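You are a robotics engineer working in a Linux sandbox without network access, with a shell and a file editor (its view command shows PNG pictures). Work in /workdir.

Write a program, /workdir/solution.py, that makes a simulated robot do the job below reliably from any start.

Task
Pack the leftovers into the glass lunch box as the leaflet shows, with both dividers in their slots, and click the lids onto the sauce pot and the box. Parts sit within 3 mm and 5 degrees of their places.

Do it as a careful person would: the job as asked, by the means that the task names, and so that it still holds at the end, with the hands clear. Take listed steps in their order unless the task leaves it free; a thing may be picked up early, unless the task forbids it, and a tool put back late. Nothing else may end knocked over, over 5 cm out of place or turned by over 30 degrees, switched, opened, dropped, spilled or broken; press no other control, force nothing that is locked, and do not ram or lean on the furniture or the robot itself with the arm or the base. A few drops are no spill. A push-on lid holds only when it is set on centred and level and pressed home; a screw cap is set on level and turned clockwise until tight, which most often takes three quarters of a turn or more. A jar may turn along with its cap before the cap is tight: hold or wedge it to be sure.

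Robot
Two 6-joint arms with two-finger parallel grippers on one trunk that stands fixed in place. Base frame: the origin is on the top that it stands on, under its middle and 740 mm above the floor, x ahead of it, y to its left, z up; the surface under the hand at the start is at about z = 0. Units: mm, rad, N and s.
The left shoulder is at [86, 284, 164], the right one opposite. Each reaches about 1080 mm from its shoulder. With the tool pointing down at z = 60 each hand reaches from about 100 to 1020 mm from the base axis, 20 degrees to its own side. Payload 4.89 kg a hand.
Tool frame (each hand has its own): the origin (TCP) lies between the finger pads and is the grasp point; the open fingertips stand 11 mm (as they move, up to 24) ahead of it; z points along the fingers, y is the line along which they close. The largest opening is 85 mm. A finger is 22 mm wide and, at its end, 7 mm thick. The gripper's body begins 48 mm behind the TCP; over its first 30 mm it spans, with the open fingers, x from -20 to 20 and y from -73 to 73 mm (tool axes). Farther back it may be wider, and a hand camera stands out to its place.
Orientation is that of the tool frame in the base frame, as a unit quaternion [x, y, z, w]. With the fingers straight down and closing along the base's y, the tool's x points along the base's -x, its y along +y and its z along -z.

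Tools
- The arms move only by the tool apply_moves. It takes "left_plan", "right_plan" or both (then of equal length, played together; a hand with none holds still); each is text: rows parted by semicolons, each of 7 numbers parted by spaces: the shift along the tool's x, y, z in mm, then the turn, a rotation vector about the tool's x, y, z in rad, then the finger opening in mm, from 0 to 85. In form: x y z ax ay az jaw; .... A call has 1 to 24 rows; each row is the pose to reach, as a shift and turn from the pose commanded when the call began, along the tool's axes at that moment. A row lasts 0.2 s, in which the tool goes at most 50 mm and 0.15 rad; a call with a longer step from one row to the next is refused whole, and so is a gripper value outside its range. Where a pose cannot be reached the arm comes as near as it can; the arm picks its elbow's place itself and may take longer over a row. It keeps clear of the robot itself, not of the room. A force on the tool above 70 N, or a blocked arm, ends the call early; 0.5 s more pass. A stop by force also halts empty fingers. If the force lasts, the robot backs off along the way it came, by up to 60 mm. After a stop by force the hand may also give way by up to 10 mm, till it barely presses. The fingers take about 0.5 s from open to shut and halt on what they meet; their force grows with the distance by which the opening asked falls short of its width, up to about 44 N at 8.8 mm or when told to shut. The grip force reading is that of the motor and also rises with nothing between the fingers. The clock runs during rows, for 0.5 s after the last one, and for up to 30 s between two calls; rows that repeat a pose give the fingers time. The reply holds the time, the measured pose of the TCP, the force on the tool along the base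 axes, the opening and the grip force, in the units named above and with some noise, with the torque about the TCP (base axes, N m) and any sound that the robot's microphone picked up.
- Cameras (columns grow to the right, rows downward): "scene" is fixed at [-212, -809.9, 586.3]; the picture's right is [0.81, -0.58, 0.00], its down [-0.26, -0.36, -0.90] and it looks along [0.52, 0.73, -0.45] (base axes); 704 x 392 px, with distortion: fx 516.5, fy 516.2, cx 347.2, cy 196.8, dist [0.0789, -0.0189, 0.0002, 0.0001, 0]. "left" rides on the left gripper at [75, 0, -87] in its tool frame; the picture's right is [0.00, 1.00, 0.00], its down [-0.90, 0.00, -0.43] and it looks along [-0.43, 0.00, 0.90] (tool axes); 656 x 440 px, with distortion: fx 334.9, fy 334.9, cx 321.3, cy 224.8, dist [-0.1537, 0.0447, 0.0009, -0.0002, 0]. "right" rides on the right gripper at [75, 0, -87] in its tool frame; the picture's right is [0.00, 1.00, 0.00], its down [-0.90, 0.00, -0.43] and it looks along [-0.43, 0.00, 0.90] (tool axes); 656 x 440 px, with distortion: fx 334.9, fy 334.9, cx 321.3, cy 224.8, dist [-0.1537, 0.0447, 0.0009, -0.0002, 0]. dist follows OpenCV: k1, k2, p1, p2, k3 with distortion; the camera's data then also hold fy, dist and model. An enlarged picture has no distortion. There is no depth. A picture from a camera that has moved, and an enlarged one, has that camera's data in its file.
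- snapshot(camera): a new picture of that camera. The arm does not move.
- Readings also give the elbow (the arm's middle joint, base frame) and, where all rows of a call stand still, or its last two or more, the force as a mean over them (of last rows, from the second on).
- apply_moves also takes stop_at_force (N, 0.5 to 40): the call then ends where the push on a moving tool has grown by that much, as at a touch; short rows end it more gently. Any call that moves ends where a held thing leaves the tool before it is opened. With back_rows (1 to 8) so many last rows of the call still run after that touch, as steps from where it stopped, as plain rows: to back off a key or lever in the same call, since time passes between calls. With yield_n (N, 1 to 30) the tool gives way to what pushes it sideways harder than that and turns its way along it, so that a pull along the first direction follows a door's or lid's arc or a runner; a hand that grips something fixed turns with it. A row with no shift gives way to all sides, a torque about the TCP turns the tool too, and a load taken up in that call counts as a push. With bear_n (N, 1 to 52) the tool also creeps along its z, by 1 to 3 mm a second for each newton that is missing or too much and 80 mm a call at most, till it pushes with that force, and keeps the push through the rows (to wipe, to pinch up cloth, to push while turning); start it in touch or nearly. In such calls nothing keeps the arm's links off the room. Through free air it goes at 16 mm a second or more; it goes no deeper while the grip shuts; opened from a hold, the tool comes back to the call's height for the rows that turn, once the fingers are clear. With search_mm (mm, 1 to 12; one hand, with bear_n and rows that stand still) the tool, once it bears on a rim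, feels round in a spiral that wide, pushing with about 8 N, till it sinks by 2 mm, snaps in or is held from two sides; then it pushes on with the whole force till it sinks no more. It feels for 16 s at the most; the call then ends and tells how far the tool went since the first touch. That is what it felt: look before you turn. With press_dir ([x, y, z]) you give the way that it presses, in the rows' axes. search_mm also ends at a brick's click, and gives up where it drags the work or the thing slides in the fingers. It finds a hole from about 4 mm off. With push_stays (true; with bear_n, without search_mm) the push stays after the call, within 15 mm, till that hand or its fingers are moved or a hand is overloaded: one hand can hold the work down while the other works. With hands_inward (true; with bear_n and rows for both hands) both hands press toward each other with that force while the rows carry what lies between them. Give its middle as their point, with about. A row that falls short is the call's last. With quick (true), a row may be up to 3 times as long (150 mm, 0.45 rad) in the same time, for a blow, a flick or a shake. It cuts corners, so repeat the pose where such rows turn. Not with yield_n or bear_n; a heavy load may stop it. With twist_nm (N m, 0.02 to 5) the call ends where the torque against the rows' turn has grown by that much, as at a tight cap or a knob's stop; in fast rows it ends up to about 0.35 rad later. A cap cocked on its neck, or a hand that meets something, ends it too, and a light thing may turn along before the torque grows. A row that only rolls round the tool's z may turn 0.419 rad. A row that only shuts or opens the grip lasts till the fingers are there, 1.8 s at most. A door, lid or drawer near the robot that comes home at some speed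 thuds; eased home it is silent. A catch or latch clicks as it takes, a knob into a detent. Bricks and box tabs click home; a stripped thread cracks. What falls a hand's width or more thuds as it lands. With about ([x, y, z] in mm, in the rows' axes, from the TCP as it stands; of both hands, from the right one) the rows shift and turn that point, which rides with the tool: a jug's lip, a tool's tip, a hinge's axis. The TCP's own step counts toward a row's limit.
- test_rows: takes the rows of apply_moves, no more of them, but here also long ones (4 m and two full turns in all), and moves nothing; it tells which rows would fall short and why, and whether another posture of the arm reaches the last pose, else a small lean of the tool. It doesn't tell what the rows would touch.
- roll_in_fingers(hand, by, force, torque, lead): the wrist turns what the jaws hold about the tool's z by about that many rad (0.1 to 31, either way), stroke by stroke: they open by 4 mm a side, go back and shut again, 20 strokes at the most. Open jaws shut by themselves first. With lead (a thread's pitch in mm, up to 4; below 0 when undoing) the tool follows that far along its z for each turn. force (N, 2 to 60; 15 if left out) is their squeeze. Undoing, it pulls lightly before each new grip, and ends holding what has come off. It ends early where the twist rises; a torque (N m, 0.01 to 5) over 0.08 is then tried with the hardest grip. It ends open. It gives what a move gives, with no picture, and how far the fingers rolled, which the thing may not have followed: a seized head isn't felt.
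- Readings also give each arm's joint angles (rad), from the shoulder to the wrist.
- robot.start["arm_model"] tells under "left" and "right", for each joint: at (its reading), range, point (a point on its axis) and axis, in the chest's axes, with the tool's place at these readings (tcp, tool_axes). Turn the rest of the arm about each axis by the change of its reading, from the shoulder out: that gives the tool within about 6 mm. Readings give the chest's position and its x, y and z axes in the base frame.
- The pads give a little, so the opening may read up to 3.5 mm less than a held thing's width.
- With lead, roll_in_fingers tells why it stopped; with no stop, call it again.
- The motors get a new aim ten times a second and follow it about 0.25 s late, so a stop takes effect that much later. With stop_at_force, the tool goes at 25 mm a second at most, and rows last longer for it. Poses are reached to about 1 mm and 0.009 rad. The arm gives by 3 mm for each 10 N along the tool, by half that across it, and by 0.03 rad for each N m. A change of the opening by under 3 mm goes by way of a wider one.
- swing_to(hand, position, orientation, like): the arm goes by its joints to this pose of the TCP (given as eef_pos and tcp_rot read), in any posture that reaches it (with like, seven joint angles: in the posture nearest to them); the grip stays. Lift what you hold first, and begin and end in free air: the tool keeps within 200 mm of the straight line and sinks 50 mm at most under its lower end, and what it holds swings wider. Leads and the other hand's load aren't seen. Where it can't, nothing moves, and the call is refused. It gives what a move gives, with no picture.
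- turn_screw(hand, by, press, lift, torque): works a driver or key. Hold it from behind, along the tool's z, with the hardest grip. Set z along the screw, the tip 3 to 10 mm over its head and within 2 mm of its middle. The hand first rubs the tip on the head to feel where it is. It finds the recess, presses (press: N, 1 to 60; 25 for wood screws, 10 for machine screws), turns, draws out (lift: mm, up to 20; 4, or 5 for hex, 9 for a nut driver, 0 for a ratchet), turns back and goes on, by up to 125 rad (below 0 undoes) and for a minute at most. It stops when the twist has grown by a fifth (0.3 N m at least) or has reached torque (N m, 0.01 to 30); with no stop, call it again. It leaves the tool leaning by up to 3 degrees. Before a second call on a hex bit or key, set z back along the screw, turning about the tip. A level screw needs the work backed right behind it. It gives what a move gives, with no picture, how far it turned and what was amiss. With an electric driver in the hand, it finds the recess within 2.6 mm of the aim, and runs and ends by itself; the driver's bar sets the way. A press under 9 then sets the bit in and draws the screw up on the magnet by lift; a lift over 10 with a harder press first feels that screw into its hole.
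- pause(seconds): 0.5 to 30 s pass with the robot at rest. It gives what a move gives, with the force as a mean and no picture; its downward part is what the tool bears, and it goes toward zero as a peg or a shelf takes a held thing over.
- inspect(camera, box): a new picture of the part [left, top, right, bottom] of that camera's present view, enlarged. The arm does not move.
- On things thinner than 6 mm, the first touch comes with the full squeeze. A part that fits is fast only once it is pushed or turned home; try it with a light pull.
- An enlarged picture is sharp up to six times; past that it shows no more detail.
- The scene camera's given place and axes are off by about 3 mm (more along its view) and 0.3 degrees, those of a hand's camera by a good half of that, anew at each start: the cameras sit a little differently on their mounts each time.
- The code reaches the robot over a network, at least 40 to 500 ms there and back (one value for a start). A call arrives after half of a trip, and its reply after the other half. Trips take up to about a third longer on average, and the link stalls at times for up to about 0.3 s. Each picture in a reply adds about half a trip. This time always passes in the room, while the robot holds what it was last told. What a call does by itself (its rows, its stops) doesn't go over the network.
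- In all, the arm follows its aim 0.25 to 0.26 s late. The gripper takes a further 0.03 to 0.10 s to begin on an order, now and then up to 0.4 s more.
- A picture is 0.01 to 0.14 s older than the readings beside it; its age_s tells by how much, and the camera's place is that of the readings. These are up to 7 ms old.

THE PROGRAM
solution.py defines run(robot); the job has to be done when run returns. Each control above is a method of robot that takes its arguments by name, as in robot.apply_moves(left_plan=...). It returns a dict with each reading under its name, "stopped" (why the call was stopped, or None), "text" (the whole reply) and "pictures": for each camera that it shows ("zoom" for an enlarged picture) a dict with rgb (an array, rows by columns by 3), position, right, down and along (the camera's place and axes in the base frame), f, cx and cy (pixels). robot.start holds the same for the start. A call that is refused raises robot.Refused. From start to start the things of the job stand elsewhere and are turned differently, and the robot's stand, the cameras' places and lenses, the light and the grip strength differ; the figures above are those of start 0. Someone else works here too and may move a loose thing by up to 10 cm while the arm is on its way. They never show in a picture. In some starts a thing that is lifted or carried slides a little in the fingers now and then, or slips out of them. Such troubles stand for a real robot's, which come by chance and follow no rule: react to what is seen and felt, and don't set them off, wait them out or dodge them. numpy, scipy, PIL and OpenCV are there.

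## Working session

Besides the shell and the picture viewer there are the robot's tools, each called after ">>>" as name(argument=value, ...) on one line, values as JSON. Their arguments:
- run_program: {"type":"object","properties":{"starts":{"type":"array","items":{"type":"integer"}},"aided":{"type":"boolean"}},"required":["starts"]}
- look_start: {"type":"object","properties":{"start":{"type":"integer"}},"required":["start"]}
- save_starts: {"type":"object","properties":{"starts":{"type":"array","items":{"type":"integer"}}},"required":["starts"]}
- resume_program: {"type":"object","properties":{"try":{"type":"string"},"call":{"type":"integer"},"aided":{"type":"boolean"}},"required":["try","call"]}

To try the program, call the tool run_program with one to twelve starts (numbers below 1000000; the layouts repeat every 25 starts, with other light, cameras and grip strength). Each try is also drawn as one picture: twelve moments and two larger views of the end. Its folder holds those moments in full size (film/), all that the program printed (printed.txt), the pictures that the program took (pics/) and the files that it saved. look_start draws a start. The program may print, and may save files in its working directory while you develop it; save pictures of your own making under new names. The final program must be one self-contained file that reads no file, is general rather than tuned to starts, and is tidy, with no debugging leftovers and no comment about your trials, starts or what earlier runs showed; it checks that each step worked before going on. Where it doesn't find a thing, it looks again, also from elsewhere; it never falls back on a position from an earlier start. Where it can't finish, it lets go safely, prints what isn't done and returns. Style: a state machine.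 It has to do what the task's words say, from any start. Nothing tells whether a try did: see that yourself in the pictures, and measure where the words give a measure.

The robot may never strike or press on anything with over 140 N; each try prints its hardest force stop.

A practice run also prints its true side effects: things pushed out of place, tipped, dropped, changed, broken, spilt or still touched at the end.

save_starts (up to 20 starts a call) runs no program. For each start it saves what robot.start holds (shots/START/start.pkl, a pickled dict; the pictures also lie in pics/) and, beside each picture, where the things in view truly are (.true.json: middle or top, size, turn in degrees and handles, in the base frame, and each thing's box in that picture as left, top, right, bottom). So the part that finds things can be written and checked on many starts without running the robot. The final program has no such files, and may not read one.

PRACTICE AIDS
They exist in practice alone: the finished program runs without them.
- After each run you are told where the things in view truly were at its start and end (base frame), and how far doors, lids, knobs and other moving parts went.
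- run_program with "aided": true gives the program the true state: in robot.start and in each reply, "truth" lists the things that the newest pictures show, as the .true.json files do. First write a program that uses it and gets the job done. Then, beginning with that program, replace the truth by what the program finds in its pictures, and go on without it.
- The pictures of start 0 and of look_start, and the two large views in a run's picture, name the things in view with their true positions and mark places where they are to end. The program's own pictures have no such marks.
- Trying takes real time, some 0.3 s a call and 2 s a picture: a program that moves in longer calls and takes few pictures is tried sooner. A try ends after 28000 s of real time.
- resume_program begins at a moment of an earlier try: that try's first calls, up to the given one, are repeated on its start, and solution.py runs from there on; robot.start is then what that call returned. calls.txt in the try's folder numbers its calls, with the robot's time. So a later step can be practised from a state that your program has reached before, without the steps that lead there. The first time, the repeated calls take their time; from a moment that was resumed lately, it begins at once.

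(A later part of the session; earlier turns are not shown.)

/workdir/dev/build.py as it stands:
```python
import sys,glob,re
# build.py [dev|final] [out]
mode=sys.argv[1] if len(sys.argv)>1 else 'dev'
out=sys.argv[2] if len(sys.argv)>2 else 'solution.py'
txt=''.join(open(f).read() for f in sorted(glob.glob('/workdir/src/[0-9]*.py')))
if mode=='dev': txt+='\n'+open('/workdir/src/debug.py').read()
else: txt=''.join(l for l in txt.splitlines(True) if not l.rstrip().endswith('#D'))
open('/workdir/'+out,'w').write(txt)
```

```bash
cd /workdir && ls && wc -l src/* && python3 dev/build.py dev && python3 -m py_compile solution.py && cat src/debug.py | head -80
```

```text
__pycache__
dev
old
pics
runs
shots
solution.py
src
start0
   319 src/1_geometry.py
   379 src/2_vision.py
   301 src/3_motion.py
   432 src/4_scene.py
   591 src/5_job.py
   106 src/debug.py
  2128 total
import pickle as _pickle
LEVEL = 1
LOGF = None
DBG = {'truth': [], 'n': 0, 'job': None}
np.set_printoptions(suppress=True, linewidth=250)
def log(*a, level=1):
    if LOGF is not None: print('%3d' % DBG['n'], ' '.join(' '.join(str(x).split()) for x in a), file=LOGF, flush=True)
    elif level <= LEVEL: print(*a)
class Spy:
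    def __init__(s, robot):
        global LOGF
        LOGF = open('log.txt', 'w'); s.r = robot; s.start = robot.start; DBG['pk'] = open('looks.pkl', 'wb')
    def __getattr__(s, name):
        f = getattr(s.r, name)
        if name == 'Refused': return f
        def g(**k):
            DBG['n'] += 1
            r = f(**k)
            if 'truth' in r: DBG['truth'] = r['truth']
            return r
        return g
def log_move(rig, order):
    L = rig.reading; h = 'left' if 'left_plan' in order else 'right'
    extra = [l[:90] for l in L['text'].split('\n') if not l.startswith(('left_', 'right_', 'chest', 'clock', 'hardest', 'stops so', 'truth', 'left joints', 'right joints'))]
    log('    mv', h[0], L['clock'], order[h + '_plan'].count(';') + 1, L[h + '_eef_pos'], 'F', L[h + '_force'], 'g', L[h + '_finger_gap'], L[h + '_grasp_force'], *[f'{k}={v}' for k, v in order.items() if 'plan' not in k], *extra)
def log_picture(arm, picture, screens):
    job = DBG['job']
    things = [(t.kind.name, t.pose) for t in job.scene.things] if job else []
    _pickle.dump(dict(n=DBG['n'], arm=arm.name, pic={k: v for k, v in picture.items() if k != 'rgb'}, screens=[(s.pose, s.half, s.rounding) for s in screens], offset=arm.eye.offset, cast=arm.eye.cast, tool=arm.tool, gap=arm.gap, things=things, truth=DBG['truth']), DBG['pk']); DBG['pk'].flush()
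TRUE_NAMES = {'lunch box': 'glass lunch box', 'box lid': 'lunch box lid', 'pot lid': 'sauce pot lid', 'plate': 'supper plate'}
def true_of(kind, pose):
    T = [t for t in DBG['truth'] if t['name'] == TRUE_NAMES.get(kind.name, kind.name)]
    return min(T, key=lambda t: length(t['centre'] - pose[:3, 3])) if T else None
def log_fit(tag, kind, pose, q=None):
    t = true_of(kind, pose); o = ''
    if t: o = f"ERR {(pose[:3, 3] - t['centre']).round(1)} " + ('' if kind.is_round else 'y%.1f' % ((heading(pose[:3, 0]) / DEG - t['yaw'] + 90) % 180 - 90)) + f" truetilt {t['tilt']}"
    log('  fit', tag, kind.name, pose[:3, 3].round(1), 'tilt %.1f' % (tilt(pose) / DEG), 'q', q and round(q, 2), o)
def log_seat(part, box):
    t, b = true_of(part.kind, part.pose), true_of(BOX, box.pose); o = ''
    if t and b:
        B = frame(b['centre']) @ turn('z', b['yaw'] * DEG)
        if B[:3, 0] @ box.pose[:3, 0] < 0: B = B @ HALF_TURNS[0]
        o = f"TRUE {(mapped(inverse(B), [t['centre']])[0] - part.place[:3, 3]).round(1)} yaw {(t['yaw'] - b['yaw'] + 90) % 180 - 90} tilt {t['tilt']}"
    log('  SEAT', part.kind.name, 'seen', ((inverse(box.pose) @ part.pose)[:3, 3] - part.place[:3, 3]).round(1), o)
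DRILL = None
if DRILL:
    _choose, _carry = Job.choose, Job.carry
    def choose(self):
        sc = self.scene
        if 'rng' not in DBG:
            DBG['rng'] = np.random.default_rng(int(self.robot.start['pictures']['left']['rgb'].sum())); DBG['drops'] = {}
            DBG['want'] = [sc.parts[abs(i)] for i in DRILL]
            for i in DRILL:
                if i < 0: DBG['drops'][sc.parts[-i]] = 1
            sc.parts = DBG['want'] + [p for p in sc.parts if p not in DBG['want']]
        self.reviewed = True
        if all(p.packed for p in DBG['want']) or len(self.setbacks) > len(DRILL) + 3: return State.FINISH
        return _choose(self)
    def carry(self):
        arm, part, rng = self.arm, self.part, DBG['rng']
        if part not in DBG['drops']:
            DBG['drops'][part] = 1
            self.landing = landing(self.scene, arm, part, arm.grip, arm.width)[0]
            way = arm.sweep(arm.tool, self.over_landing(CARRY_HEIGHT), 32)
            for pitch in np.array([80, 65, 50, 35]) * DEG * {MEATBALL: 0, POT: 0.45, BOX_LID: 0.2, DIVIDER: 0.2}.get(part.kind, 1):
                mid = way[int(rng.uniform(.1, .6) * len(way))]
                sol = self.scene.obstacles(part)
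                goals = [raised(mid, 30) @ turn('z', yaw) @ turn('x' if part.kind is DIVIDER else 'y', pitch * s) for s in (1, -1) for yaw in (0, 1.5, -1.5, 3)]
                goals = [g for g in goals if arm.free_room(g[None], sol + arm.other.solids())[0] > 20 and arm.route(g, sol + arm.other.solids())]
                if goals and pitch:
                    arm.travel(goals[0], sol); way = np.stack([arm.tool] * 4); break
            k = max(1, int(rng.uniform(.15, .8) * len(way)))
            rows = arm.rows(way[:k + 2], arm.jaw); key = list(rows)[0]; r = rows[key].split(';')
            r = r[:k - 1] + [' '.join(x.split()[:6] + [str(min(85, arm.width + 6))]) for x in r[k - 1:]]
            self.rig.move(**{key: ';'.join(r)}); arm.set_jaw(0)
            raise Trouble('DRILL DROP')
        return _carry(self)
    Job.choose, Job.carry = choose, carry
BALL_DRILL = False
if BALL_DRILL:
```

```bash
cd /workdir && cat src/3_motion.py
```

```text
# ---------------------------------------------------------------------------------------------- moving

UPPER_ARM, FOREARM, WRIST, HAND = 425, 392, 100, 242
SHOULDER_INSET, ELBOW_INSET, HAND_INSET, FOOT_RADIUS = 138, 7, 134, 105
UP = np.array([0., 0, 1])
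TABLE = Solid.spanning((-500, 1000), (-1000, 1000), (-200, 0))
STAND = [Solid.spanning((-54, 54), (-54, 54), (0, 90), 54), Solid.spanning((-118, 78), (-38, 38), (85, 108)),
         Solid.bar((0, 0, 100), (-200, 0, 920), 18, 18, 18)]


def raised(pose, height):
    return shift(z=height) @ pose


def backed(tool, distance):
    return tool @ shift(z=-distance)


def straight(start, end, step):
    """Poses from after start up to end, no more than a row apart."""
    change = untwist(inverse(start) @ end)
    count = max(1, int(np.ceil(max(length(change[:3]) / step, length(change[3:]) / 0.13))))
    return start @ twist(np.outer(np.arange(1, count + 1) / count, change))


def thinned(poses, most):
    return poses[np.linspace(0, len(poses) - 1, min(len(poses), most)).astype(int)]


def distance_from_segment(points, start, end):
    way = (end - start)[:, None]
    offset = points - start[:, None]
    share = np.clip(np.sum(offset * way, -1) / np.sum(way * way, -1), 0, 1)
    return length(offset - share[..., None] * way)


def room(points, radii, solids, ample=60.):
    """For each of a stack of sphere sets, its least distance from the solids, counted up to what is ample."""
    least, radii = np.full(len(points), ample), np.broadcast_to(radii, points.shape[:2])
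    margin = ample + radii.max()
    low, high = points.min((0, 1)), points.max((0, 1))
    for solid in solids:
        middle, reach = solid.pose[:3, 3], np.abs(solid.pose[:3, :3]) @ solid.half + margin
        if np.all(middle + reach > low) and np.all(middle - reach < high):
            near = np.logical_and.reduce([np.abs(points[..., k] - middle[k]) < reach[k] for k in range(3)])
            np.minimum.at(least, np.nonzero(near)[0], solid.distance(points[near]) - radii[near])
    return least


class Rig:
    """The robot, its two arms and its latest readings."""

    def __init__(self, robot):
        self.robot, self.reading, self.sounds = robot, robot.start, ""
        self.arms = left, right = Arm(self, "left", 1), Arm(self, "right", -1)
        left.other, right.other = right, left

    def move(self, **order):
        self.reading = self.robot.apply_moves(**order)
        self.sounds += str(self.reading.get("heard", ""))
        log_move(self, order)  #D
        return self.reading["stopped"]


class Arm:
    """One arm with its hand and camera.

    load is the thing it holds, and grip that thing's pose in the tool frame; post is where it waits and watches.
    """

    def __init__(self, rig, name, side):
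        self.rig, self.name, self.side, self.eye = rig, name, side, Eye()
        model = rig.reading["arm_model"][name]
        self.base = np.add(model["point"][0], rig.reading["chest position"])
        self.foot = Solid.bar(self.base * (1, 1, 0), self.base + 70 * UP, *[FOOT_RADIUS] * 3)
        self.limits = np.delete(model["range"], 2, axis=0)
        self.jaw = min(self.gap, 85)
        self.other = self.load = self.grip = self.width = self.post = self.full_picture = None
        self.watching = False

    @property
    def tool(self):
        reading = self.rig.reading
        return frame(reading[self.name + "_eef_pos"], Rotation.from_quat(reading[self.name + "_tcp_rot"]).as_matrix())

    @property
    def gap(self):
        return self.rig.reading[self.name + "_finger_gap"]

    @property
    def force(self):
        return np.array(self.rig.reading.get(self.name + "_mean force", self.rig.reading[self.name + "_force"]))

    def is_at(self, tool):
        """Whether the tool has come to that pose, near enough to go on from it."""
        return apart(self.tool, tool) < 9 and length(untwist(inverse(self.tool) @ tool)[3:]) < 0.1

    def holding(self):
        """Whether the fingers stand on something as wide as they were meant to grip."""
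        return max(self.jaw + 1, self.width - 5.5) < self.gap < self.width + 4

    # -- kinematics

    def wrist_axes(self, position, pointing):
        """The wrist's middle, the arm's outward and leftward directions, and the axis of the last joint but one."""
        hub = position - HAND * pointing
        reach = np.maximum(length((hub - self.base)[..., :2]), HAND_INSET)
        bearing = heading(hub - self.base) + self.side * np.arcsin(HAND_INSET / reach)
        outward = np.stack([np.cos(bearing), np.sin(bearing), 0 * bearing], -1)
        leftward = np.cross(UP, outward)
        return hub, outward, leftward, unit(np.cross(pointing, leftward))

    def posture(self, tools):
        """For a stack of tool poses: the joint angles, and the links as start, end and radius."""
        pointing = tools[:, :3, 2]
        hub, outward, leftward, axis = self.wrist_axes(tools[:, :3, 3], pointing)
        wrist = hub - WRIST * axis
        ahead, above = np.sum((wrist - self.base) * outward, -1), wrist[:, 2] - self.base[2]
        stretch = (ahead ** 2 + above ** 2 - UPPER_ARM ** 2 - FOREARM ** 2) / (2 * UPPER_ARM * FOREARM)
        bend = np.arccos(np.clip(stretch, -1, 1))
        lean = np.arctan2(ahead, above) - np.arctan2(FOREARM * np.sin(bend), UPPER_ARM + FOREARM * np.cos(bend))
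        droop = np.arctan2(-axis[:, 2], np.sum(axis * outward, -1))
        sway = np.arcsin(np.clip(np.sum(pointing * leftward, -1), -1, 1))
        roll = np.arctan2(-np.sum(tools[:, :3, 0] * np.cross(axis, pointing), -1), -np.sum(tools[:, :3, 0] * axis, -1))
        joints = np.column_stack([-self.side * heading(outward), lean, bend, lean + bend - droop,
                                  np.pi / 2 + self.side * sway, self.side * roll])
        inward = -self.side * leftward
        elbow = self.base + UPPER_ARM * (np.sin(lean)[:, None] * outward + np.cos(lean)[:, None] * UP)
        forearm_end = wrist - (HAND_INSET - ELBOW_INSET) * inward
        return joints, [(self.base + SHOULDER_INSET * inward, elbow + SHOULDER_INSET * inward, 56),
                        (elbow + SHOULDER_INSET * inward, elbow + ELBOW_INSET * inward, 58),
                        (elbow + ELBOW_INSET * inward, forearm_end, 42),
                        (forearm_end - 20 * inward, wrist, 42), (wrist - 20 * axis, hub, 42),
                        (hub - 20 * pointing, hub + 100 * pointing, 42)]

    def roll(self, tool):
        return self.posture(tool[None])[0][0, 5]

    def solids(self, tool=None):
        """The arm from its foot to its fingers, as it stands or with the tool at the given pose."""
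        tool, foot = self.tool if tool is None else tool, self.base * (1, 1, 0)
        links = [(start[0], end[0], radius) for start, end, radius in self.posture(tool[None])[1]]
        bars = [(foot, self.base * (1, 1, 0.25), 76), (foot, self.base + 70 * UP, 62),
                (self.base, self.base + 1.5 * (links[0][0] - self.base), 62)]
        bars += [(start - radius * unit(end - start), end + radius * unit(end - start), radius)
                 for start, end, radius in links]
        return ([Solid.bar(start, end, radius, radius, radius) for start, end, radius in bars]
                + [solid.carried(tool) for solid in hand_solids(self.gap)])

    def arm_room(self, tools, solids):
        """For each tool pose, how far the links stay from the solids and the hand from the arm; -99 if out of reach."""
        joints, links = self.posture(tools)
        spheres = [(start + share * (end - start), radius) for start, end, radius in links
                   for share in np.linspace(0, 1, int(length(end - start)[0] / 40) + 2)]
        centres, radii = np.stack([centre for centre, _ in spheres], 1), np.array([radius for _, radius in spheres])
        least = np.minimum(room(centres, radii, solids), (centres[..., 2] - radii).min(1))
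        hand = np.concatenate([mapped(tools, [(0, 0, -10), (0, 35, -65), (0, -35, -65), (72, 0, -100)]),
                               centres[:, -10:]], 1)
        base = np.broadcast_to(self.base, (len(tools), 3))
        for start, end, radius in [(base * (1, 1, 0), base, 70), (base, links[0][0], 72), links[0]]:
            least = np.minimum(least, distance_from_segment(hand, start, end).min(1) - radius - 42)
        bent = np.abs(joints[:, 4] - np.pi / 2) < 70 * DEG
        inside = np.all((joints > self.limits[:, 0] + 0.1) & (joints < self.limits[:, 1] - 0.1), axis=1)
        return np.where(inside & bent, least, -99)

    def free_room(self, tools, solids):
        """Like arm_room, for the whole arm with its open hand and its load."""
        least = np.minimum(self.arm_room(tools, solids), room(mapped(tools, hand_skin(85)), 0, solids))
        if self.load:
            points = np.concatenate([solid.skin(25) for solid in self.load.kind.solids])
            least = np.minimum(least, room(mapped(tools @ self.grip, points), 0, [*solids, self.foot, TABLE]))
        return least

    def sweep(self, start, end, step):
        """Poses along the straight line from start to end that roll the wrist the way its range allows."""
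        first, last = self.roll(start), self.roll(end)
        count = max(1, int(np.ceil(apart(start, end) / step)))
        while True:
            share = np.linspace(0, 1, count + 1)[:, None]
            position = start[:3, 3] + share * (end[:3, 3] - start[:3, 3])
            pointing = unit(start[:3, 2] + share * (end[:3, 2] - start[:3, 2]))
            axis, roll = self.wrist_axes(position, pointing)[3], self.side * (first + share * (last - first))
            front = -axis * np.cos(roll) - np.cross(axis, pointing) * np.sin(roll)
            poses = frame(position, np.stack([front, np.cross(pointing, front), pointing], -1))
            widest = length(untwist(inverse(poses[:-1]) @ poses[1:])[:, 3:]).max()
            if widest < 0.135 or count > 200:
                return poses[1:]
            count = int(np.ceil(count * widest / 0.13))

    def legs(self, way, step):
        return (self.sweep(start, end, step) for start, end in zip([self.tool, *way], way))

    def route(self, goal, solids, tested=False):
        """The corners of a clear way to the goal, or None. If tested, the robot itself agrees that it can follow it."""
        start = self.tool
        at_start, at_goal = self.free_room(np.stack([start, goal]), solids) - 2

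        def clear(poses, wanted):
            gone, left = (length((poses - end)[:, :2, 3]) for end in (start, goal))
            least = np.where((gone > 3) & (left > 3), np.minimum(max(at_start, -30) + gone / 3, 4), -np.inf)
            return np.all(self.free_room(poses, solids) >= np.maximum(min(wanted, at_start, at_goal), least))

        halfway = self.sweep(start, goal, 20)
        halfway = halfway[len(halfway) // 2]
        heights = [max(start[2, 3], goal[2, 3]) + extra for extra in (0, 70, 170)]
        detours = [[]] + [[frame((x, self.side * y, z), halfway[:3, :3])]
                          for z in (heights[0], 320, 200) for x, y in ((360, 230), (440, 330), (300, 60), (440, 120))]
        outward = [shift(*100 * unit(end[:2, 3] - self.base[:2]), heights[0] - end[2, 3]) @ end
                   for end in (start, goal)]
        detours += [outward[:1], outward[1:], outward]
        ways = [[goal]] + [[raised(start, height - start[2, 3]), *detour, raised(goal, height - goal[2, 3]), goal]
                           for detour in detours for height in heights] + [[*detour, goal] for detour in detours[1:]]
        for wanted, way in itertools.product((10, 4), ways):
            if all(clear(leg, wanted) for leg in self.legs(way, 20)):
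                if not tested or not self.short_rows(thinned(np.concatenate([*self.legs(way, 32)]), 24)):
                    return way
        return None

    # -- orders

    def rows(self, poses, jaw):
        changes = untwist(inverse(self.tool) @ poses)
        for before, spin in zip(changes[:, 3:], changes[1:, 3:]):
            if length(spin - before) > np.pi:
                spin -= 2 * np.pi * unit(spin)
        return {self.name + "_plan": "; ".join(" ".join(f"{v:.4f}" for v in (*change, jaw)) for change in changes)}

    def short_rows(self, poses):
        """The numbers of those poses of which the robot says that it would fall short."""
        verdict = self.rig.robot.test_rows(**self.rows(poses, self.jaw))["text"]
        log('   test', verdict[:260])  #D
        short = re.search(r"would fall short: row ([\d, ]+)", verdict)
        return [int(number) for number in re.findall(r"\d+", short.group(1))] if short else []

    def can_reach(self, tools):
        """Whether the robot itself agrees that the tool can go through these poses."""
        way = thinned(self.sweep(self.tool, tools[0], 45), 10)
        return all(number < len(way) for number in self.short_rows(np.concatenate([way, tools])))

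    def send(self, poses, jaw=None, **options):
        """Moves the tool through the poses, as far as the arm can. Returns whether a touch ended the move."""
        self.jaw, self.watching = self.jaw if jaw is None else jaw, False
        for batch in np.array_split(poses, np.ceil(len(poses) / 21)):
            stopped = self.rig.move(**self.rows(batch, self.jaw), **options)
            if self.load:
                self.load.pose = self.tool @ self.grip
            if stopped and "as much as was asked" in stopped:
                return True
            if stopped:
                raise Trouble(stopped)
            if not self.is_at(batch[-1]):
                break
        return False

    def travel(self, goal, solids, jaw=None):
        """Goes to the goal through free air; if the arm falls short, it goes on by a way that the robot has tested."""
        for attempt in range(3):
            way = self.route(goal, solids + self.other.solids(), tested=attempt > 0)
            if way is None:
                raise Trouble(f"the {self.name} arm has no clear way")
            self.send(np.concatenate([*self.legs(way, 32 if self.load else 40), [goal]]), jaw)
            if self.is_at(goal):
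                return
        raise Trouble(f"the {self.name} arm fell short")

    def slide(self, goal, step=20, jaw=None):
        self.send(np.concatenate([straight(self.tool, goal, step), [goal]]), jaw)

    def settle(self, goal, within=0.45):
        """Takes out what the last move left between the tool and the goal."""
        for _ in range(4):
            error = untwist(inverse(goal) @ self.tool)
            if length(error * (1, 1, 0.3, 40, 40, 50)) < within:
                return
            self.slide(goal)

    def feel(self, goal, step=5, force=4):
        """Goes straight toward the goal. Returns whether it touched something on the way."""
        return self.send(straight(self.tool, goal, step), stop_at_force=force)

    def set_jaw(self, jaw):
        self.send(np.stack([self.tool] * 3), jaw)

    def look(self, around=None):
        """A picture from the hand's camera, enlarged around the given points if there are any."""
        screens = [solid.carried(self.tool) for solid in finger_solids(self.gap)]
        screens += STAND + self.solids()[:4] + self.other.solids()
        if around is None:
            picture = self.full_picture = self.rig.robot.snapshot(camera=self.name)["pictures"][self.name]
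        else:
            lens, seen = self.full_picture, mapped(inverse(self.tool @ CAMERA), around)
            pixels = (lens["cx"], lens["cy"]) + lens["f"] * seen[:, :2] / seen[:, 2:]
            size = np.array(lens["rgb"].shape[1::-1])
            half = size * np.clip((np.ptp(pixels, axis=0) / size).max() * 0.6, 0.14, 0.5)
            middle = np.clip((pixels.min(0) + pixels.max(0)) / 2, half, size - half)
            box = [int(edge) for edge in (*(middle - half), *(middle + half))]
            picture = self.rig.robot.inspect(camera=self.name, box=box)["pictures"]["zoom"]
        log_picture(self, picture, screens)  #D
        return View(picture, self.eye, screens)
```

```bash
cd /workdir && sed -n 1,300p src/5_job.py
```

```text
# ---------------------------------------------------------------------------------------------- the state machine

SURVEY_POSTS = [(340, 300, 0.5), (400, 80, 0.5), (400, 80, 0), (400, 300, 0)]
FURTHER_POSTS = [(300, 140, 0.75), (520, 300, 0.3)]
SURVEY_HEIGHT, HEAVIEST_LOAD = 430, 3.2
MOST_STEPS, MOST_SETBACKS, MOST_CORRECTIONS, MOST_REGRIPS = 200, 10, 9, 4


class State(enum.Enum):
    SURVEY = enum.auto()
    CALIBRATE = enum.auto()
    CHOOSE = enum.auto()
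    STUDY = enum.auto()
    PICK = enum.auto()
    SET_ASIDE = enum.auto()
    HAND_OVER = enum.auto()
    CARRY = enum.auto()
    SET_IN = enum.auto()
    CLICK = enum.auto()
    CHECK = enum.auto()
    NUDGE = enum.auto()
    ADJUST = enum.auto()
    REVIEW = enum.auto()
    RECOVER = enum.auto()
    FINISH = enum.auto()
    END = enum.auto()


class Job:
    """Each state is the method of its name, which returns the next state. Whatever goes wrong leads to RECOVER."""

    def __init__(self, robot):
        self.robot, self.rig, self.scene = robot, Rig(robot), Scene()
        self.arm = self.rig.arms[0]
        self.part = self.origin = self.landing = self.lost_at = None
        self.overview, self.calibrated, self.reviewed = [], False, False
        self.setbacks, self.tries_with_grip, self.dice = [], 0, np.random.default_rng(0)
        DBG['job'] = self  #D

    def run(self):
        state, steps = State.SURVEY, itertools.count()
        while state is not State.END:
            if len(self.setbacks) > MOST_SETBACKS or next(steps) > MOST_STEPS:
                state = State.FINISH
            log('STATE', state.name, self.part and self.part.kind.name, self.rig.reading['clock'])  #D
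            try:
                state = getattr(self, state.name.lower())()
            except Exception as trouble:
                log('TROUBLE', trouble)  #D
                if not isinstance(trouble, (Trouble, self.robot.Refused)): raise  #D
                self.setbacks.append((self.part, str(trouble)))
                state = State.END if state is State.FINISH else State.RECOVER

    # -- states

    def survey(self):
        """Looks over the whole table with both hands, and from further places if something is missing."""
        scene, self.overview = self.scene, []
        for arm in self.rig.arms:
            if not scene.walls:
                arm.slide(raised(arm.tool, max(0, 360 - arm.tool[2, 3])), 40)
                arm.travel(shift(400, arm.side * 300, SURVEY_HEIGHT) @ pointing_down(0), STAND, 85)
        for posts in (SURVEY_POSTS, FURTHER_POSTS):
            for arm in (self.arm, self.arm.other):
                for x, y, pitch in posts:
                    arm.travel(shift(x, arm.side * y, SURVEY_HEIGHT) @ pointing_down(0, pitch), scene.obstacles(), 85)
                    self.overview.append(arm.look())
                if not self.calibrated and posts is SURVEY_POSTS:
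                    arm.eye.balance(self.overview[-len(posts):])
            scene.survey(self.overview)
            missing = [thing for thing in (scene.leaflet, scene.box, *scene.parts) if thing.pose is None]
            if scene.box.pose is not None:
                for arm in self.rig.arms:
                    arm.post = watch_post(scene, arm)
            if not missing:
                return State.CHOOSE if self.calibrated else State.CALIBRATE
        if self.lost_at is not None and [thing.kind for thing in missing] == [self.part.kind]:
            missing[0].pose, self.part.pose = self.part.pose, None
            return State.STUDY
        self.suspect_fall(missing[0].kind)
        raise Trouble(f"the {missing[0].kind.name} is not to be seen")

    def calibrate(self):
        """Looks at the box from several sides with each hand to learn how the cameras sit."""
        scene, views = self.scene, []
        for arm in self.rig.arms:
            views += self.look_round(arm, viewpoints(arm, scene.box.pose, 250, scene.obstacles(), 20 * DEG), 3)
        solids = scene.solids(scene.box)
        scene.box.pose = calibrate([arm.eye for arm in self.rig.arms], scene.box.pose, views + self.overview, solids)
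        log('  eyes', [(untwist(a.eye.offset) * [1, 1, 1, 1e3, 1e3, 1e3]).round(1) for a in self.rig.arms])  #D
        for view in views:
            pose, agreement = refine(BOX, scene.box.pose, [view], (5, 5, 0, 0, 0, 0.1), solids, reach=5)
            if not agreement or agreement < AGREEMENT or apart(pose, scene.box.pose) > 1.5:
                raise Trouble("the views of the box disagree")
        scene.survey(self.overview)
        self.calibrated = True
        return State.CHOOSE

    def choose(self):
        """Takes up the leaflet's next step."""
        self.part = next((part for part in self.scene.parts if not part.packed), None)
        if self.part is None:
            return State.FINISH
        if self.part is self.scene.box_lid and not self.reviewed:
            return State.REVIEW
        if self.part.kind is MEATBALL or self.part.kind is DIVIDER and self.setbacks:
            self.choose_among_alike()
        if self.part.fallen:
            return State.STUDY
        return State.PICK if self.part.seat is None else State.CHECK

    def study(self):
        """Looks at a fallen part from all sides, or round the spot where it was lost, to see how it lies."""
        part, scene = self.part, self.scene
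        spot, distance, reach = (level(self.lost_at, 20), 330, 300) if part.pose is None else (part.pose, 240, 70)
        spot = frame(spot[:3, 3])
        for farther, angle in ((0, 33), (70, 42), (160, 42)):
            arm, posts = max(((arm, viewpoints(arm, spot, distance + farther, scene.obstacles(), angle * DEG))
                              for arm in self.rig.arms), key=lambda choice: len(choice[1]))
            if len(posts) > 5:
                break
        views = self.look_round(arm, posts, 5)
        if not scene.examine(part, views, spot, reach):
            raise Trouble(f"it is not clear how the {part.kind.name} lies")
        if apart(part.pose, spot) > 70 or reach > 70:
            return State.STUDY
        return State.PICK if part.seat is None else State.CHECK

    def pick(self):
        """Grips the part, looking again on the way down in case it has been moved."""
        part, scene = self.part, self.scene
        grasp = self.plan_grasp()
        arm, hold = grasp.arm, grasp.hold
        log('  grasp', arm.name, 'cost %.0f/%.0f' % (grasp.cost, hold.cost), 'open', hold.opening, 'tilt %.0f' % (180 - tilt(hold.tool) / DEG))  #D
        part.pose = planned = part.pose @ grasp.twin
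        self.work_with(arm)
        hover, off_edge = backed(part.pose @ hold.tool, HOVER), 60 * (part.kind is DIVIDER)
        arm.travel(self.beside(hover, (0, off_edge, 0), (0, -off_edge, 0)), scene.obstacles(), hold.opening)
        self.sight(part, 5)
        if apart(part.pose, planned) > 6:
            return State.PICK
        planned, close = part.pose, backed(part.pose @ hold.tool, 60 if scene.stands_on(scene.box, part.pose) else 38)
        arm.slide(close)
        self.sight(part, 1.5)
        if apart(part.pose, planned) > 3:
            return State.PICK
        arm.settle(part.pose @ inverse(planned) @ close)
        if arm.feel(part.pose @ hold.tool) and apart(arm.tool, part.pose @ hold.tool) > 3:
            raise Trouble(f"the fingers met something beside the {part.kind.name}")
        arm.settle(part.pose @ hold.tool, 0.8)
        if part.kind is DIVIDER and hold.width > 10 and arm.feel(raised(arm.tool, -7), 0.7, 2):
            arm.slide(raised(arm.tool, fingertip(hold.width) - fingertip(hold.opening) + 0.6))
        self.grip(arm, part, hold.width, 7 if part.kind in (MEATBALL, CORNBREAD) else 9.5)
        self.origin, part.seat, part.fallen = part.pose, None, False
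        self.lift(arm)
        return State.CARRY

    def carry(self):
        """Brings the part over its place and measures there how it is held and where the box is."""
        arm, part, scene = self.arm, self.part, self.scene
        self.landing, cost = landing(scene, arm, part, arm.grip, arm.width)
        if not np.isfinite(cost):
            return State.SET_ASIDE
        arm.travel(self.over_landing(CARRY_HEIGHT), scene.obstacles(part))
        close = arm.look()
        if part is not scene.box_lid and scene.track(scene.box, [close], (1, 1, 0, 0, 0, 0.01), 6) is False:
            raise Trouble("the box is not where it was")
        if not arm.holding():
            raise Trouble(f"the {part.kind.name} is no longer in the fingers")
        if part.kind is not MEATBALL and self.measure_grip([close, self.side_view()]) > 3:
            return State.CARRY
        self.landing, cost = landing(scene, arm, part, arm.grip, arm.width)
        log('  landing', (self.landing[:3, 3] - part.place[:3, 3]).round(1), round(heading(self.landing[:3, 0]) / DEG), round(tilt(self.landing) / DEG), round(cost, 1))  #D
        if not np.isfinite(cost):
            return State.SET_ASIDE
        if length(untwist(inverse(arm.tool) @ self.over_landing(CARRY_HEIGHT))[3:]) > 0.3:
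            arm.travel(self.over_landing(CARRY_HEIGHT), scene.obstacles(part))
        arm.settle(self.over_landing(BOX_RIM + 5))
        return State.SET_IN

    def set_in(self):
        """Lowers the part into its place by feel."""
        arm, part = self.arm, self.part
        goal = self.scene.box.pose @ self.landing @ inverse(arm.grip)
        lid, guided = part.kind in (POT_LID, BOX_LID), part.kind in (DIVIDER, BOX_LID)
        if part.kind is DIVIDER:
            self.thread_divider()
            goal = raised(arm.tool, goal[2, 3] - arm.tool[2, 3])
        near = raised(goal, 6 if lid else 3)
        if not arm.feel(near, force=9 if guided else 4):
            if not guided:
                arm.settle(near)
            if part.kind is MEATBALL:
                arm.feel(raised(goal, part.place[2, 3] - self.landing[2, 3] - 1.5), 0.7, 2)
            else:
                arm.feel(raised(goal, -8), 1, 10 if part.kind is DIVIDER else 3)
                if arm.tool[2, 3] < goal[2, 3] - 4.2:
                    raise Trouble(f"the {part.kind.name} found nothing to rest on")
        log('  touch at', (arm.tool[:3, 3] - goal[:3, 3]).round(1))  #D
        if arm.tool[2, 3] > goal[2, 3] + (7.5 if part.kind in (MEATBALL, BOX_LID) else 4.5):
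            raise Trouble(f"the {part.kind.name} met something on its way in")
        if lid:
            return State.CLICK
        self.release(arm)
        return State.CHECK

    def click(self):
        """Presses a lid home: with the fingers that hold it, and if that fails, with their tips."""
        arm, part = self.arm, self.part
        force, travel = (20, 9) if part.kind is POT_LID else (36, 24)
        self.rig.sounds = ""
        arm.feel(raised(arm.tool, -travel), 1.2, force)
        self.ease_off(arm)
        self.release(arm)
        part.pose = self.scene.box.pose @ self.landing
        if "snap" not in self.rig.sounds:
            top = raised(part.pose, part.kind.rest + fingertip(0)) @ pointing_down(0)
            arm.slide(raised(top, 12), jaw=0)
            arm.settle(raised(top, 12))
            arm.feel(raised(top, -14), 1.5, force + 4)
            arm.slide(raised(top, 50))
        part.clicked = "snap" in self.rig.sounds
        return State.CHECK

    def check(self):
        """Looks at how the part sits, and decides whether to correct that."""
        part = self.part
        self.inspect([part])
        distance, angle = part.error()
        loose = part.kind in (POT_LID, BOX_LID) and not part.clicked
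        allowed = 2.6 if part.kind is DIVIDER else 1.75 + 0.1 * part.corrections
        fair = not loose and distance < allowed and angle < 4 * DEG
        part.fallen, part.corrections = False, part.corrections + 1
        if part.corrections <= MOST_CORRECTIONS:
            if distance > 1.5 and self.engage_arm_for(push):
                return State.NUDGE
            if not fair and not loose and self.engage_arm_for(adjustment):
                return State.ADJUST
            if not fair and not part.clicked and grasps(self.scene, self.rig.arms, part, np.zeros):
                return State.PICK
            if not fair and part.kind is MEATBALL:
                return State.REVIEW
        part.packed = not loose and distance < 6 and angle < 8 * DEG
        return State.CHOOSE if part.packed else State.FINISH

    def nudge(self):
        """Pushes a meatball toward its place, where the fingers have no room to hold it."""
        arm, (opening, entry, start, end, clear) = self.arm, push(self.scene, self.arm, self.part)
        if opening: log('  NOTE off wall', (self.part.seat - self.part.place)[:2, 3].round(1))  #D
        self.reach_in(entry, opening)
        if apart(entry, start):
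            arm.feel(start, 1, 2)
        arm.feel(end, 1.5, 8)
        log('  pushed to', (inverse(end) @ arm.tool)[:3, 3].round(1))  #D
        arm.send(np.concatenate([straight(arm.tool, clear, 2), [clear], straight(clear, raised(clear, 55), 15)]))
        self.part.pose = frame((end - start)[:3, 3] - 3 * unit((end - start)[:3, 3])) @ self.part.pose
        return State.CHECK

    def adjust(self):
        """Takes the part lightly where it sits and shifts it within its bay."""
        arm, (hold, start, end) = self.arm, adjustment(self.scene, self.arm, self.part)
        log('  NOTE adjust', hold.opening, hold.cost, (inverse(self.scene.box.pose) @ start)[:3, 3].round(1), round(heading((inverse(self.scene.box.pose) @ start)[:3, 0]) / DEG))  #D
        self.reach_in(start, hold.opening)
        self.grip(arm, self.part, hold.width, 5.5)
        arm.feel(raised(end, 0.5), 2, 8)
        arm.settle(raised(end, 0.5))
        self.release(arm)
        return State.CHECK

    def review(self):
        """Checks once more what is packed: before the lid hides it, and when it may be in another part's way."""
        scene = self.scene
        self.reviewed = self.part is scene.box_lid
        for group in (scene.meatballs, [scene.cornbread, scene.pot_lid if scene.pot_lid.clicked else scene.pot]):
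            packed = [part for part in group if part.packed]
            if packed:
                self.inspect(packed)
            for part in packed:
                distance, angle = part.error()
                part.packed = distance < 2.2 and angle < 4 * DEG
        return State.CHOOSE

    def set_aside(self):
        """Stands the part on a clear spot, from where it can be picked up better."""
        self.part.regrips += 1
        if self.part.regrips > MOST_REGRIPS:
            return State.FINISH
        spot = free_spot(self.scene, self.arm)
        if spot is None:
            return State.HAND_OVER
        self.put_down(self.arm, spot)
        return State.REVIEW if self.part.regrips > 1 else State.PICK

    def hand_over(self):
        """Passes the part to the other hand, which takes it so that it can hold it upright."""
        giver, taker, part, scene = self.arm, self.arm.other, self.part, self.scene
        for pose, grasp in meetings(scene, giver)[:8]:
            tool = pose @ inverse(giver.grip)
            if giver.route(tool, scene.obstacles(part) + taker.solids()) and giver.can_reach(tool[None]):
                break
```

```bash
cd /workdir && sed -n 300,600p src/5_job.py
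```

```text
                break
        else:
            return State.FINISH
        log('  NOTE meet', pose[:3, 3], round(grasp.cost), grasp.hold.cost, round(180 - tilt(tool) / DEG))  #D
        giver.grip = giver.grip @ grasp.twin
        giver.travel(tool, scene.obstacles(part))
        taker.travel(backed(part.pose @ grasp.hold.tool, HOVER), scene.obstacles(), grasp.hold.opening)
        self.measure_grip([giver.look(), taker.look()])
        goal = part.pose @ grasp.hold.tool
        taker.slide(backed(goal, 40))
        try:
            if taker.feel(goal) and apart(taker.tool, goal) > 4:
                raise Trouble(f"the {taker.name} hand did not get to the {part.kind.name}")
            self.grip(taker, part, grasp.hold.width, 9.5)
        except Trouble:
            taker.slide(backed(goal, HOVER))
            raise
        giver.load = self.origin = None
        giver.set_jaw(min(giver.width + 14, 85))
        giver.slide(backed(giver.tool, HOVER))
        self.work_with(taker)
        return State.CARRY

    def recover(self):
        """Backs away from the trouble, and starts the step again from what is then seen and felt."""
        for arm in self.rig.arms:
            if arm.load and not arm.holding():
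                self.suspect_fall(arm.load.kind)
                self.lost_at, arm.load.pose, arm.load = arm.load.pose, None, None
            if arm.tool[2, 3] < 120:
                arm.slide(raised(arm.tool, 130 - arm.tool[2, 3]), 12)
        if not self.arm.load:
            return State.SURVEY
        self.work_with(self.arm)
        self.scene.locate(self.scene.box, [arm.look() for arm in self.rig.arms])
        self.tries_with_grip += 1
        return State.SET_ASIDE if self.tries_with_grip > 1 and self.part.kind is not DIVIDER else State.CARRY

    def finish(self):
        """Lets go, takes the hands away and says what is not done."""
        for arm in self.rig.arms:
            try:
                if arm.load:
                    self.let_go(arm)
                if self.calibrated:
                    self.park(arm)
            except (Trouble, self.robot.Refused) as trouble:
                print(f"The {arm.name} hand could not be taken away: {trouble}")
        undone = [part.kind.name for part in self.scene.parts if not part.packed]
        if undone:
            print("Not done:", ", ".join(undone) + ".", *(f"Last trouble: {why}." for _, why in self.setbacks[-1:]))
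        for part in self.scene.parts:
            if part.packed and part.error()[0] > 3:
                print(f"Not done well: a {part.kind.name} sits {part.error()[0]:.1f} mm from its place.")
        print('setbacks', len(self.setbacks))  #D
        return State.END

    # -- steps that several states share

    def park(self, arm):
        if not arm.watching:
            arm.travel(arm.post, self.scene.obstacles(arm.other.load), 85)
            arm.watching = True

    def work_with(self, arm):
        self.arm = arm
        self.park(arm.other)

    def engage_arm_for(self, correction):
        """Goes on with an arm that can make the correction. Returns whether there is one."""
        for arm in (self.arm, self.arm.other):
            if correction(self.scene, arm, self.part):
                self.work_with(arm)
                return True
        return False

    def suspect_fall(self, kind):
        for part in self.scene.parts:
            part.fallen |= part.kind is kind and not part.packed

    def look_round(self, arm, tools, count):
        """Pictures from so many of the viewpoints, spread as evenly as they allow."""
        if len(tools) < 3:
            raise Trouble("there is no room to look round")
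        self.work_with(arm)
        rolls, views = arm.posture(tools)[0][:, 5], []
        for share in (np.arange(count) + 0.5) / count:
            arm.travel(tools[np.argsort(rolls)[int(share * len(tools))]], self.scene.obstacles(), 85)
            views.append(arm.look())
        return views

    def choose_among_alike(self):
        """Takes first one that is in the box, else the hardest to get at, since the last needs the best grip."""
        scene, part = self.scene, self.part
        alike = [each for each in scene.parts if each.kind is part.kind and not each.packed]

        def urgency(each):
            if scene.stands_on(scene.box, each.pose):
                return 1000 - apart(each.pose, scene.box.pose @ part.place)
            return next((grasp.cost for grasp in grasps(scene, self.rig.arms, each, np.zeros, False)), 0)

        best = max(alike, key=urgency)
        part.pose, part.seat, best.pose, best.seat = best.pose, best.seat, part.pose, part.seat
        for other in alike[1:]:
            mirrored = np.allclose(other.place[1, 3], -part.place[1, 3])
            nearer = apart(part.pose, scene.box.pose @ other.place) < apart(part.pose, scene.box.pose @ part.place)
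            if mirrored and nearer and scene.stands_on(scene.box, part.pose):
                part.place, other.place = other.place, part.place

    def beside(self, tool, *offsets):
        """The tool pose at the first of the offsets at which the arm is clear, or else as it is."""
        tools = tool @ frame(offsets)
        clear = self.arm.free_room(tools, self.scene.obstacles() + self.arm.other.solids()) > 20
        return tools[clear.argmax()] if clear.any() else tool

    def reach_in(self, tool, jaw):
        arm = self.arm
        arm.travel(raised(tool, 55), self.scene.obstacles(), jaw)
        arm.set_jaw(jaw)
        arm.settle(raised(tool, 55))
        if arm.feel(tool) and apart(arm.tool, tool) > 2.5:
            raise Trouble(f"the fingers met something beside the {self.part.kind.name}")
        arm.settle(tool)

    def plan_grasp(self):
        part = self.part
        failures = sum(failed is part for failed, _ in self.setbacks)
        for grasp in grasps(self.scene, self.rig.arms, part, lambda count: self.dice.uniform(0, 12 * failures, count)):
            tool = part.pose @ grasp.twin @ grasp.hold.tool
            self.work_with(grasp.arm)
            if grasp.arm.can_reach(np.stack([backed(tool, HOVER), tool, raised(tool, CARRY_HEIGHT)])):
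                return grasp
        raise Trouble(f"no hand can get at the {part.kind.name}")

    def sight(self, part, spread):
        """Measures where the part is with the working hand's camera, from a second place if the first won't do."""
        arm = self.arm
        seen = self.scene.track(part, [arm.look()], np.multiply(spread, (1, 1, 0, 0, 0, 0.02)))
        if seen is False or seen is None and not part.fallen:
            arm.slide(self.beside(backed(arm.tool, 25), (-35, 0, 0), (0, 30, 0), (0, -30, 0), (20, 0, 0)))
            if not self.scene.track(part, [arm.look()], reach=14):
                raise Trouble(f"the {part.kind.name} is not where it was")

    def grip(self, arm, part, width, squeeze):
        arm.set_jaw(max(0, width - squeeze))
        arm.width = width
        if not arm.holding():
            arm.set_jaw(min(arm.gap + 8, 85))
            raise Trouble(f"the fingers missed the {part.kind.name}")
        arm.load, arm.grip = part, inverse(arm.tool) @ part.pose
        arm.grip[1, 3] = self.tries_with_grip = 0

    def side_view(self):
        """The idle hand's picture of the box and the part, trued up by the box, whose place is known better."""
        box = self.scene.box
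        view = self.arm.other.look(np.concatenate([mapped(each.pose, each.kind.hulls[0]) for each in (box, self.part)]))
        seen, agreement = refine(BOX, box.pose, [view], (5, 5, 0, 0, 0, 0), self.scene.solids(box))
        if agreement is not None and (agreement < AGREEMENT or apart(seen, box.pose) > 7):
            raise Trouble("the box is not where it was")
        view.mount = box.pose @ inverse(seen) @ view.mount
        return view

    def measure_grip(self, views):
        """Sees how the part sits in the fingers, from the holding hand's view and the other's, which is less exact.

        Returns how far it has slid.
        """
        arm, part = self.arm, self.part
        doubt = (0.6, 0.5, 0.8, 0.004, 0.007, 0.004 * (not part.kind.is_round))
        views[1].slack, axes, fits = 0.8, arm.tool[:3, :3], []
        tips = arm.tool @ shift(z=fingertip(arm.gap) - 5)
        for (axis, swing), slide in itertools.product(zip("yyyxx", (0, 0.15, -0.15, 0.2, -0.2)), (0, 8, 16)):
            guess = tips @ turn(axis, swing) @ inverse(tips) @ raised(part.pose, -slide)
            fits.append(refine(part.kind, guess, views, np.multiply(doubt, 5 if fits else 1), self.scene.solids(part),
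                               axes))
            if (fits[-1][1] or 0) > 0.88:
                break
        pose, agreement = max(fits, key=lambda fit: (fit[1] or 0) + 0.06 * (fit is fits[0]))
        log_fit('held', part.kind, pose, agreement)  #D
        log_fit('prior', part.kind, part.pose, agreement)  #D
        if not agreement or agreement < AGREEMENT:
            raise Trouble(f"the {part.kind.name} is not seen in the fingers")
        slid = length(mapped(pose - part.pose, part.kind.hulls[0])).max()
        if slid > 3: log('  SLID', (untwist(inverse(arm.tool) @ pose @ inverse(arm.grip) @ frame(arm.grip[:3, 3])) - [*arm.grip[:3, 3], 0, 0, 0]).round(3))  #D
        part.pose, arm.grip = pose, inverse(arm.tool) @ pose
        return slid

    def thread_divider(self):
        """Gets the divider's ends in past the rim, which leaves them a millimetre each."""
        arm, start = self.arm, self.arm.tool
        for offset in (0, 1.2, -1.2, 0.4, -0.4, 2.2, -2.2, 0, 3.4, -3.4):
            above = frame(offset * self.scene.box.pose[:3, 1]) @ start
            arm.settle(above)
            if not arm.feel(raised(above, -12), 2):
                return
            log('  RIM', offset)  #D
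        raise Trouble("the divider does not go in past the rim")

    def over_landing(self, height):
        """The tool pose that holds the part over its landing, with its underside at that height."""
        pose = self.scene.box.pose @ self.landing
        return raised(pose, height + self.part.kind.rest - pose[2, 3]) @ inverse(self.arm.grip)

    def lift(self, arm):
        """Lifts the load to the carrying height, first drawing it away from an arm's foot if it is that close."""
        part = arm.load
        for each in self.rig.arms:
            outline = np.concatenate([solid.skin(12) for solid in part.solids()])
            nearest = min((outline - each.base) * (1, 1, 0), key=length)
            if length(nearest) < FOOT_RADIUS + 8:
                arm.slide(raised(arm.tool, 5))
                arm.slide(frame(unit(nearest) * (FOOT_RADIUS + 10) - nearest) @ arm.tool, 8)
        arm.slide(raised(arm.tool, 25), 8)
        if arm.force[2] < -HEAVIEST_LOAD:
            arm.feel(raised(arm.tool, -25), 3, 8)
            self.release(arm)
            raise Trouble(f"something came along with the {part.kind.name}")
        arm.slide(raised(arm.tool, max(0, CARRY_HEIGHT - part.kind.underside(part.pose))))

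    @staticmethod
    def ease_off(arm):
        """Lets the arm's spring relax, so that the fingers don't jump as they open."""
        if arm.force[2] > 6:
            arm.slide(raised(arm.tool, 0.3 * (arm.force[2] - 3)), 3)

    def release(self, arm):
        part, arm.load = arm.load, None
        self.ease_off(arm)
        arm.set_jaw(max(arm.gap + 3.2, 36.5) if part.kind is MEATBALL else min(arm.width + 8, 85))
        part.seat = inverse(self.scene.box.pose) @ part.pose
        arm.slide(raised(arm.tool, 50), 10)

    def put_down(self, arm, pose):
        part, tool = arm.load, pose @ inverse(arm.grip)
        arm.travel(raised(tool, CARRY_HEIGHT), self.scene.obstacles(part))
        if not arm.feel(raised(tool, 6)):
            arm.feel(raised(tool, -10), 1, 3)
        self.release(arm)
        part.pose, part.seat = pose, None

    def let_go(self, arm):
        """Sets the load down where it came from, or failing that, on what is below it."""
        with contextlib.suppress(Trouble):
            if self.origin is not None:
                self.put_down(arm, self.origin)
        if arm.load:
            arm.feel(raised(arm.tool, -3 - arm.load.kind.underside(arm.load.pose)), 3, 3)
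            self.release(arm)

    def inspect(self, parts):
        """Looks down into the box and measures how the parts sit in it."""
        scene = self.scene
        target = frame(np.mean([part.pose[:3, 3] for part in parts], 0), scene.box.pose[:3, :3])
        whole, sights = scene.box_lid in parts, [(205, 11 * DEG), (240, 20 * DEG), (300, 25 * DEG)]
        for (distance, angle), arm in itertools.product(sights[whole:], (self.arm, self.arm.other)):
            tools = viewpoints(arm, target, distance, scene.obstacles(), angle)
            if len(tools):
                break
        else:
            raise Trouble("there is no room to look into the box")
        self.work_with(arm)
        toward_box = np.sum(tools[:, :3, 0] * (scene.box.pose[:3, 3] - target[:3, 3]), -1)
        cost = np.abs(arm.posture(tools)[0][:, 5] - arm.roll(arm.tool)) + toward_box / 60
        for tool in tools[np.argsort(cost)[::6][:3]]:
            arm.travel(tool, scene.obstacles(), 85)
            views, poses = [arm.look()], [part.pose for part in parts]
            if whole:
                found = scene.track(scene.box_lid, views, (4, 4, 3, 0.02, 0.02, 0.06), 8)
                pose = scene.box_lid.pose
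                if scene.box_lid.clicked:
                    scene.put(scene.box, scene.way_round(level(pose, BOX.rest)))
                scene.box_lid.pose = pose
            else:
                found = scene.track(scene.box, views, (2, 2, 0, 0, 0, 0.03))
                for part, pose in zip(parts, poses):
                    part.pose = level(pose, (scene.box.pose @ part.place)[2, 3])
                    found = found and scene.track(part, views, (4, 4, 0, 0, 0, 0.06), 8)
            for part in parts:
                part.seat = inverse(scene.box.pose) @ part.pose
                if part.kind is DIVIDER:
                    part.seat[1, 3] = np.clip(part.seat[1, 3], -1, 1)
                log_seat(part, scene.box)  #D
            if found:
                return
        for part in parts:
            part.packed, part.fallen = False, True
        raise Trouble(f"the {parts[0].kind.name} is not seen in its place")


def run(robot):
    robot = Spy(robot)  #D
    Job(robot).run()
```

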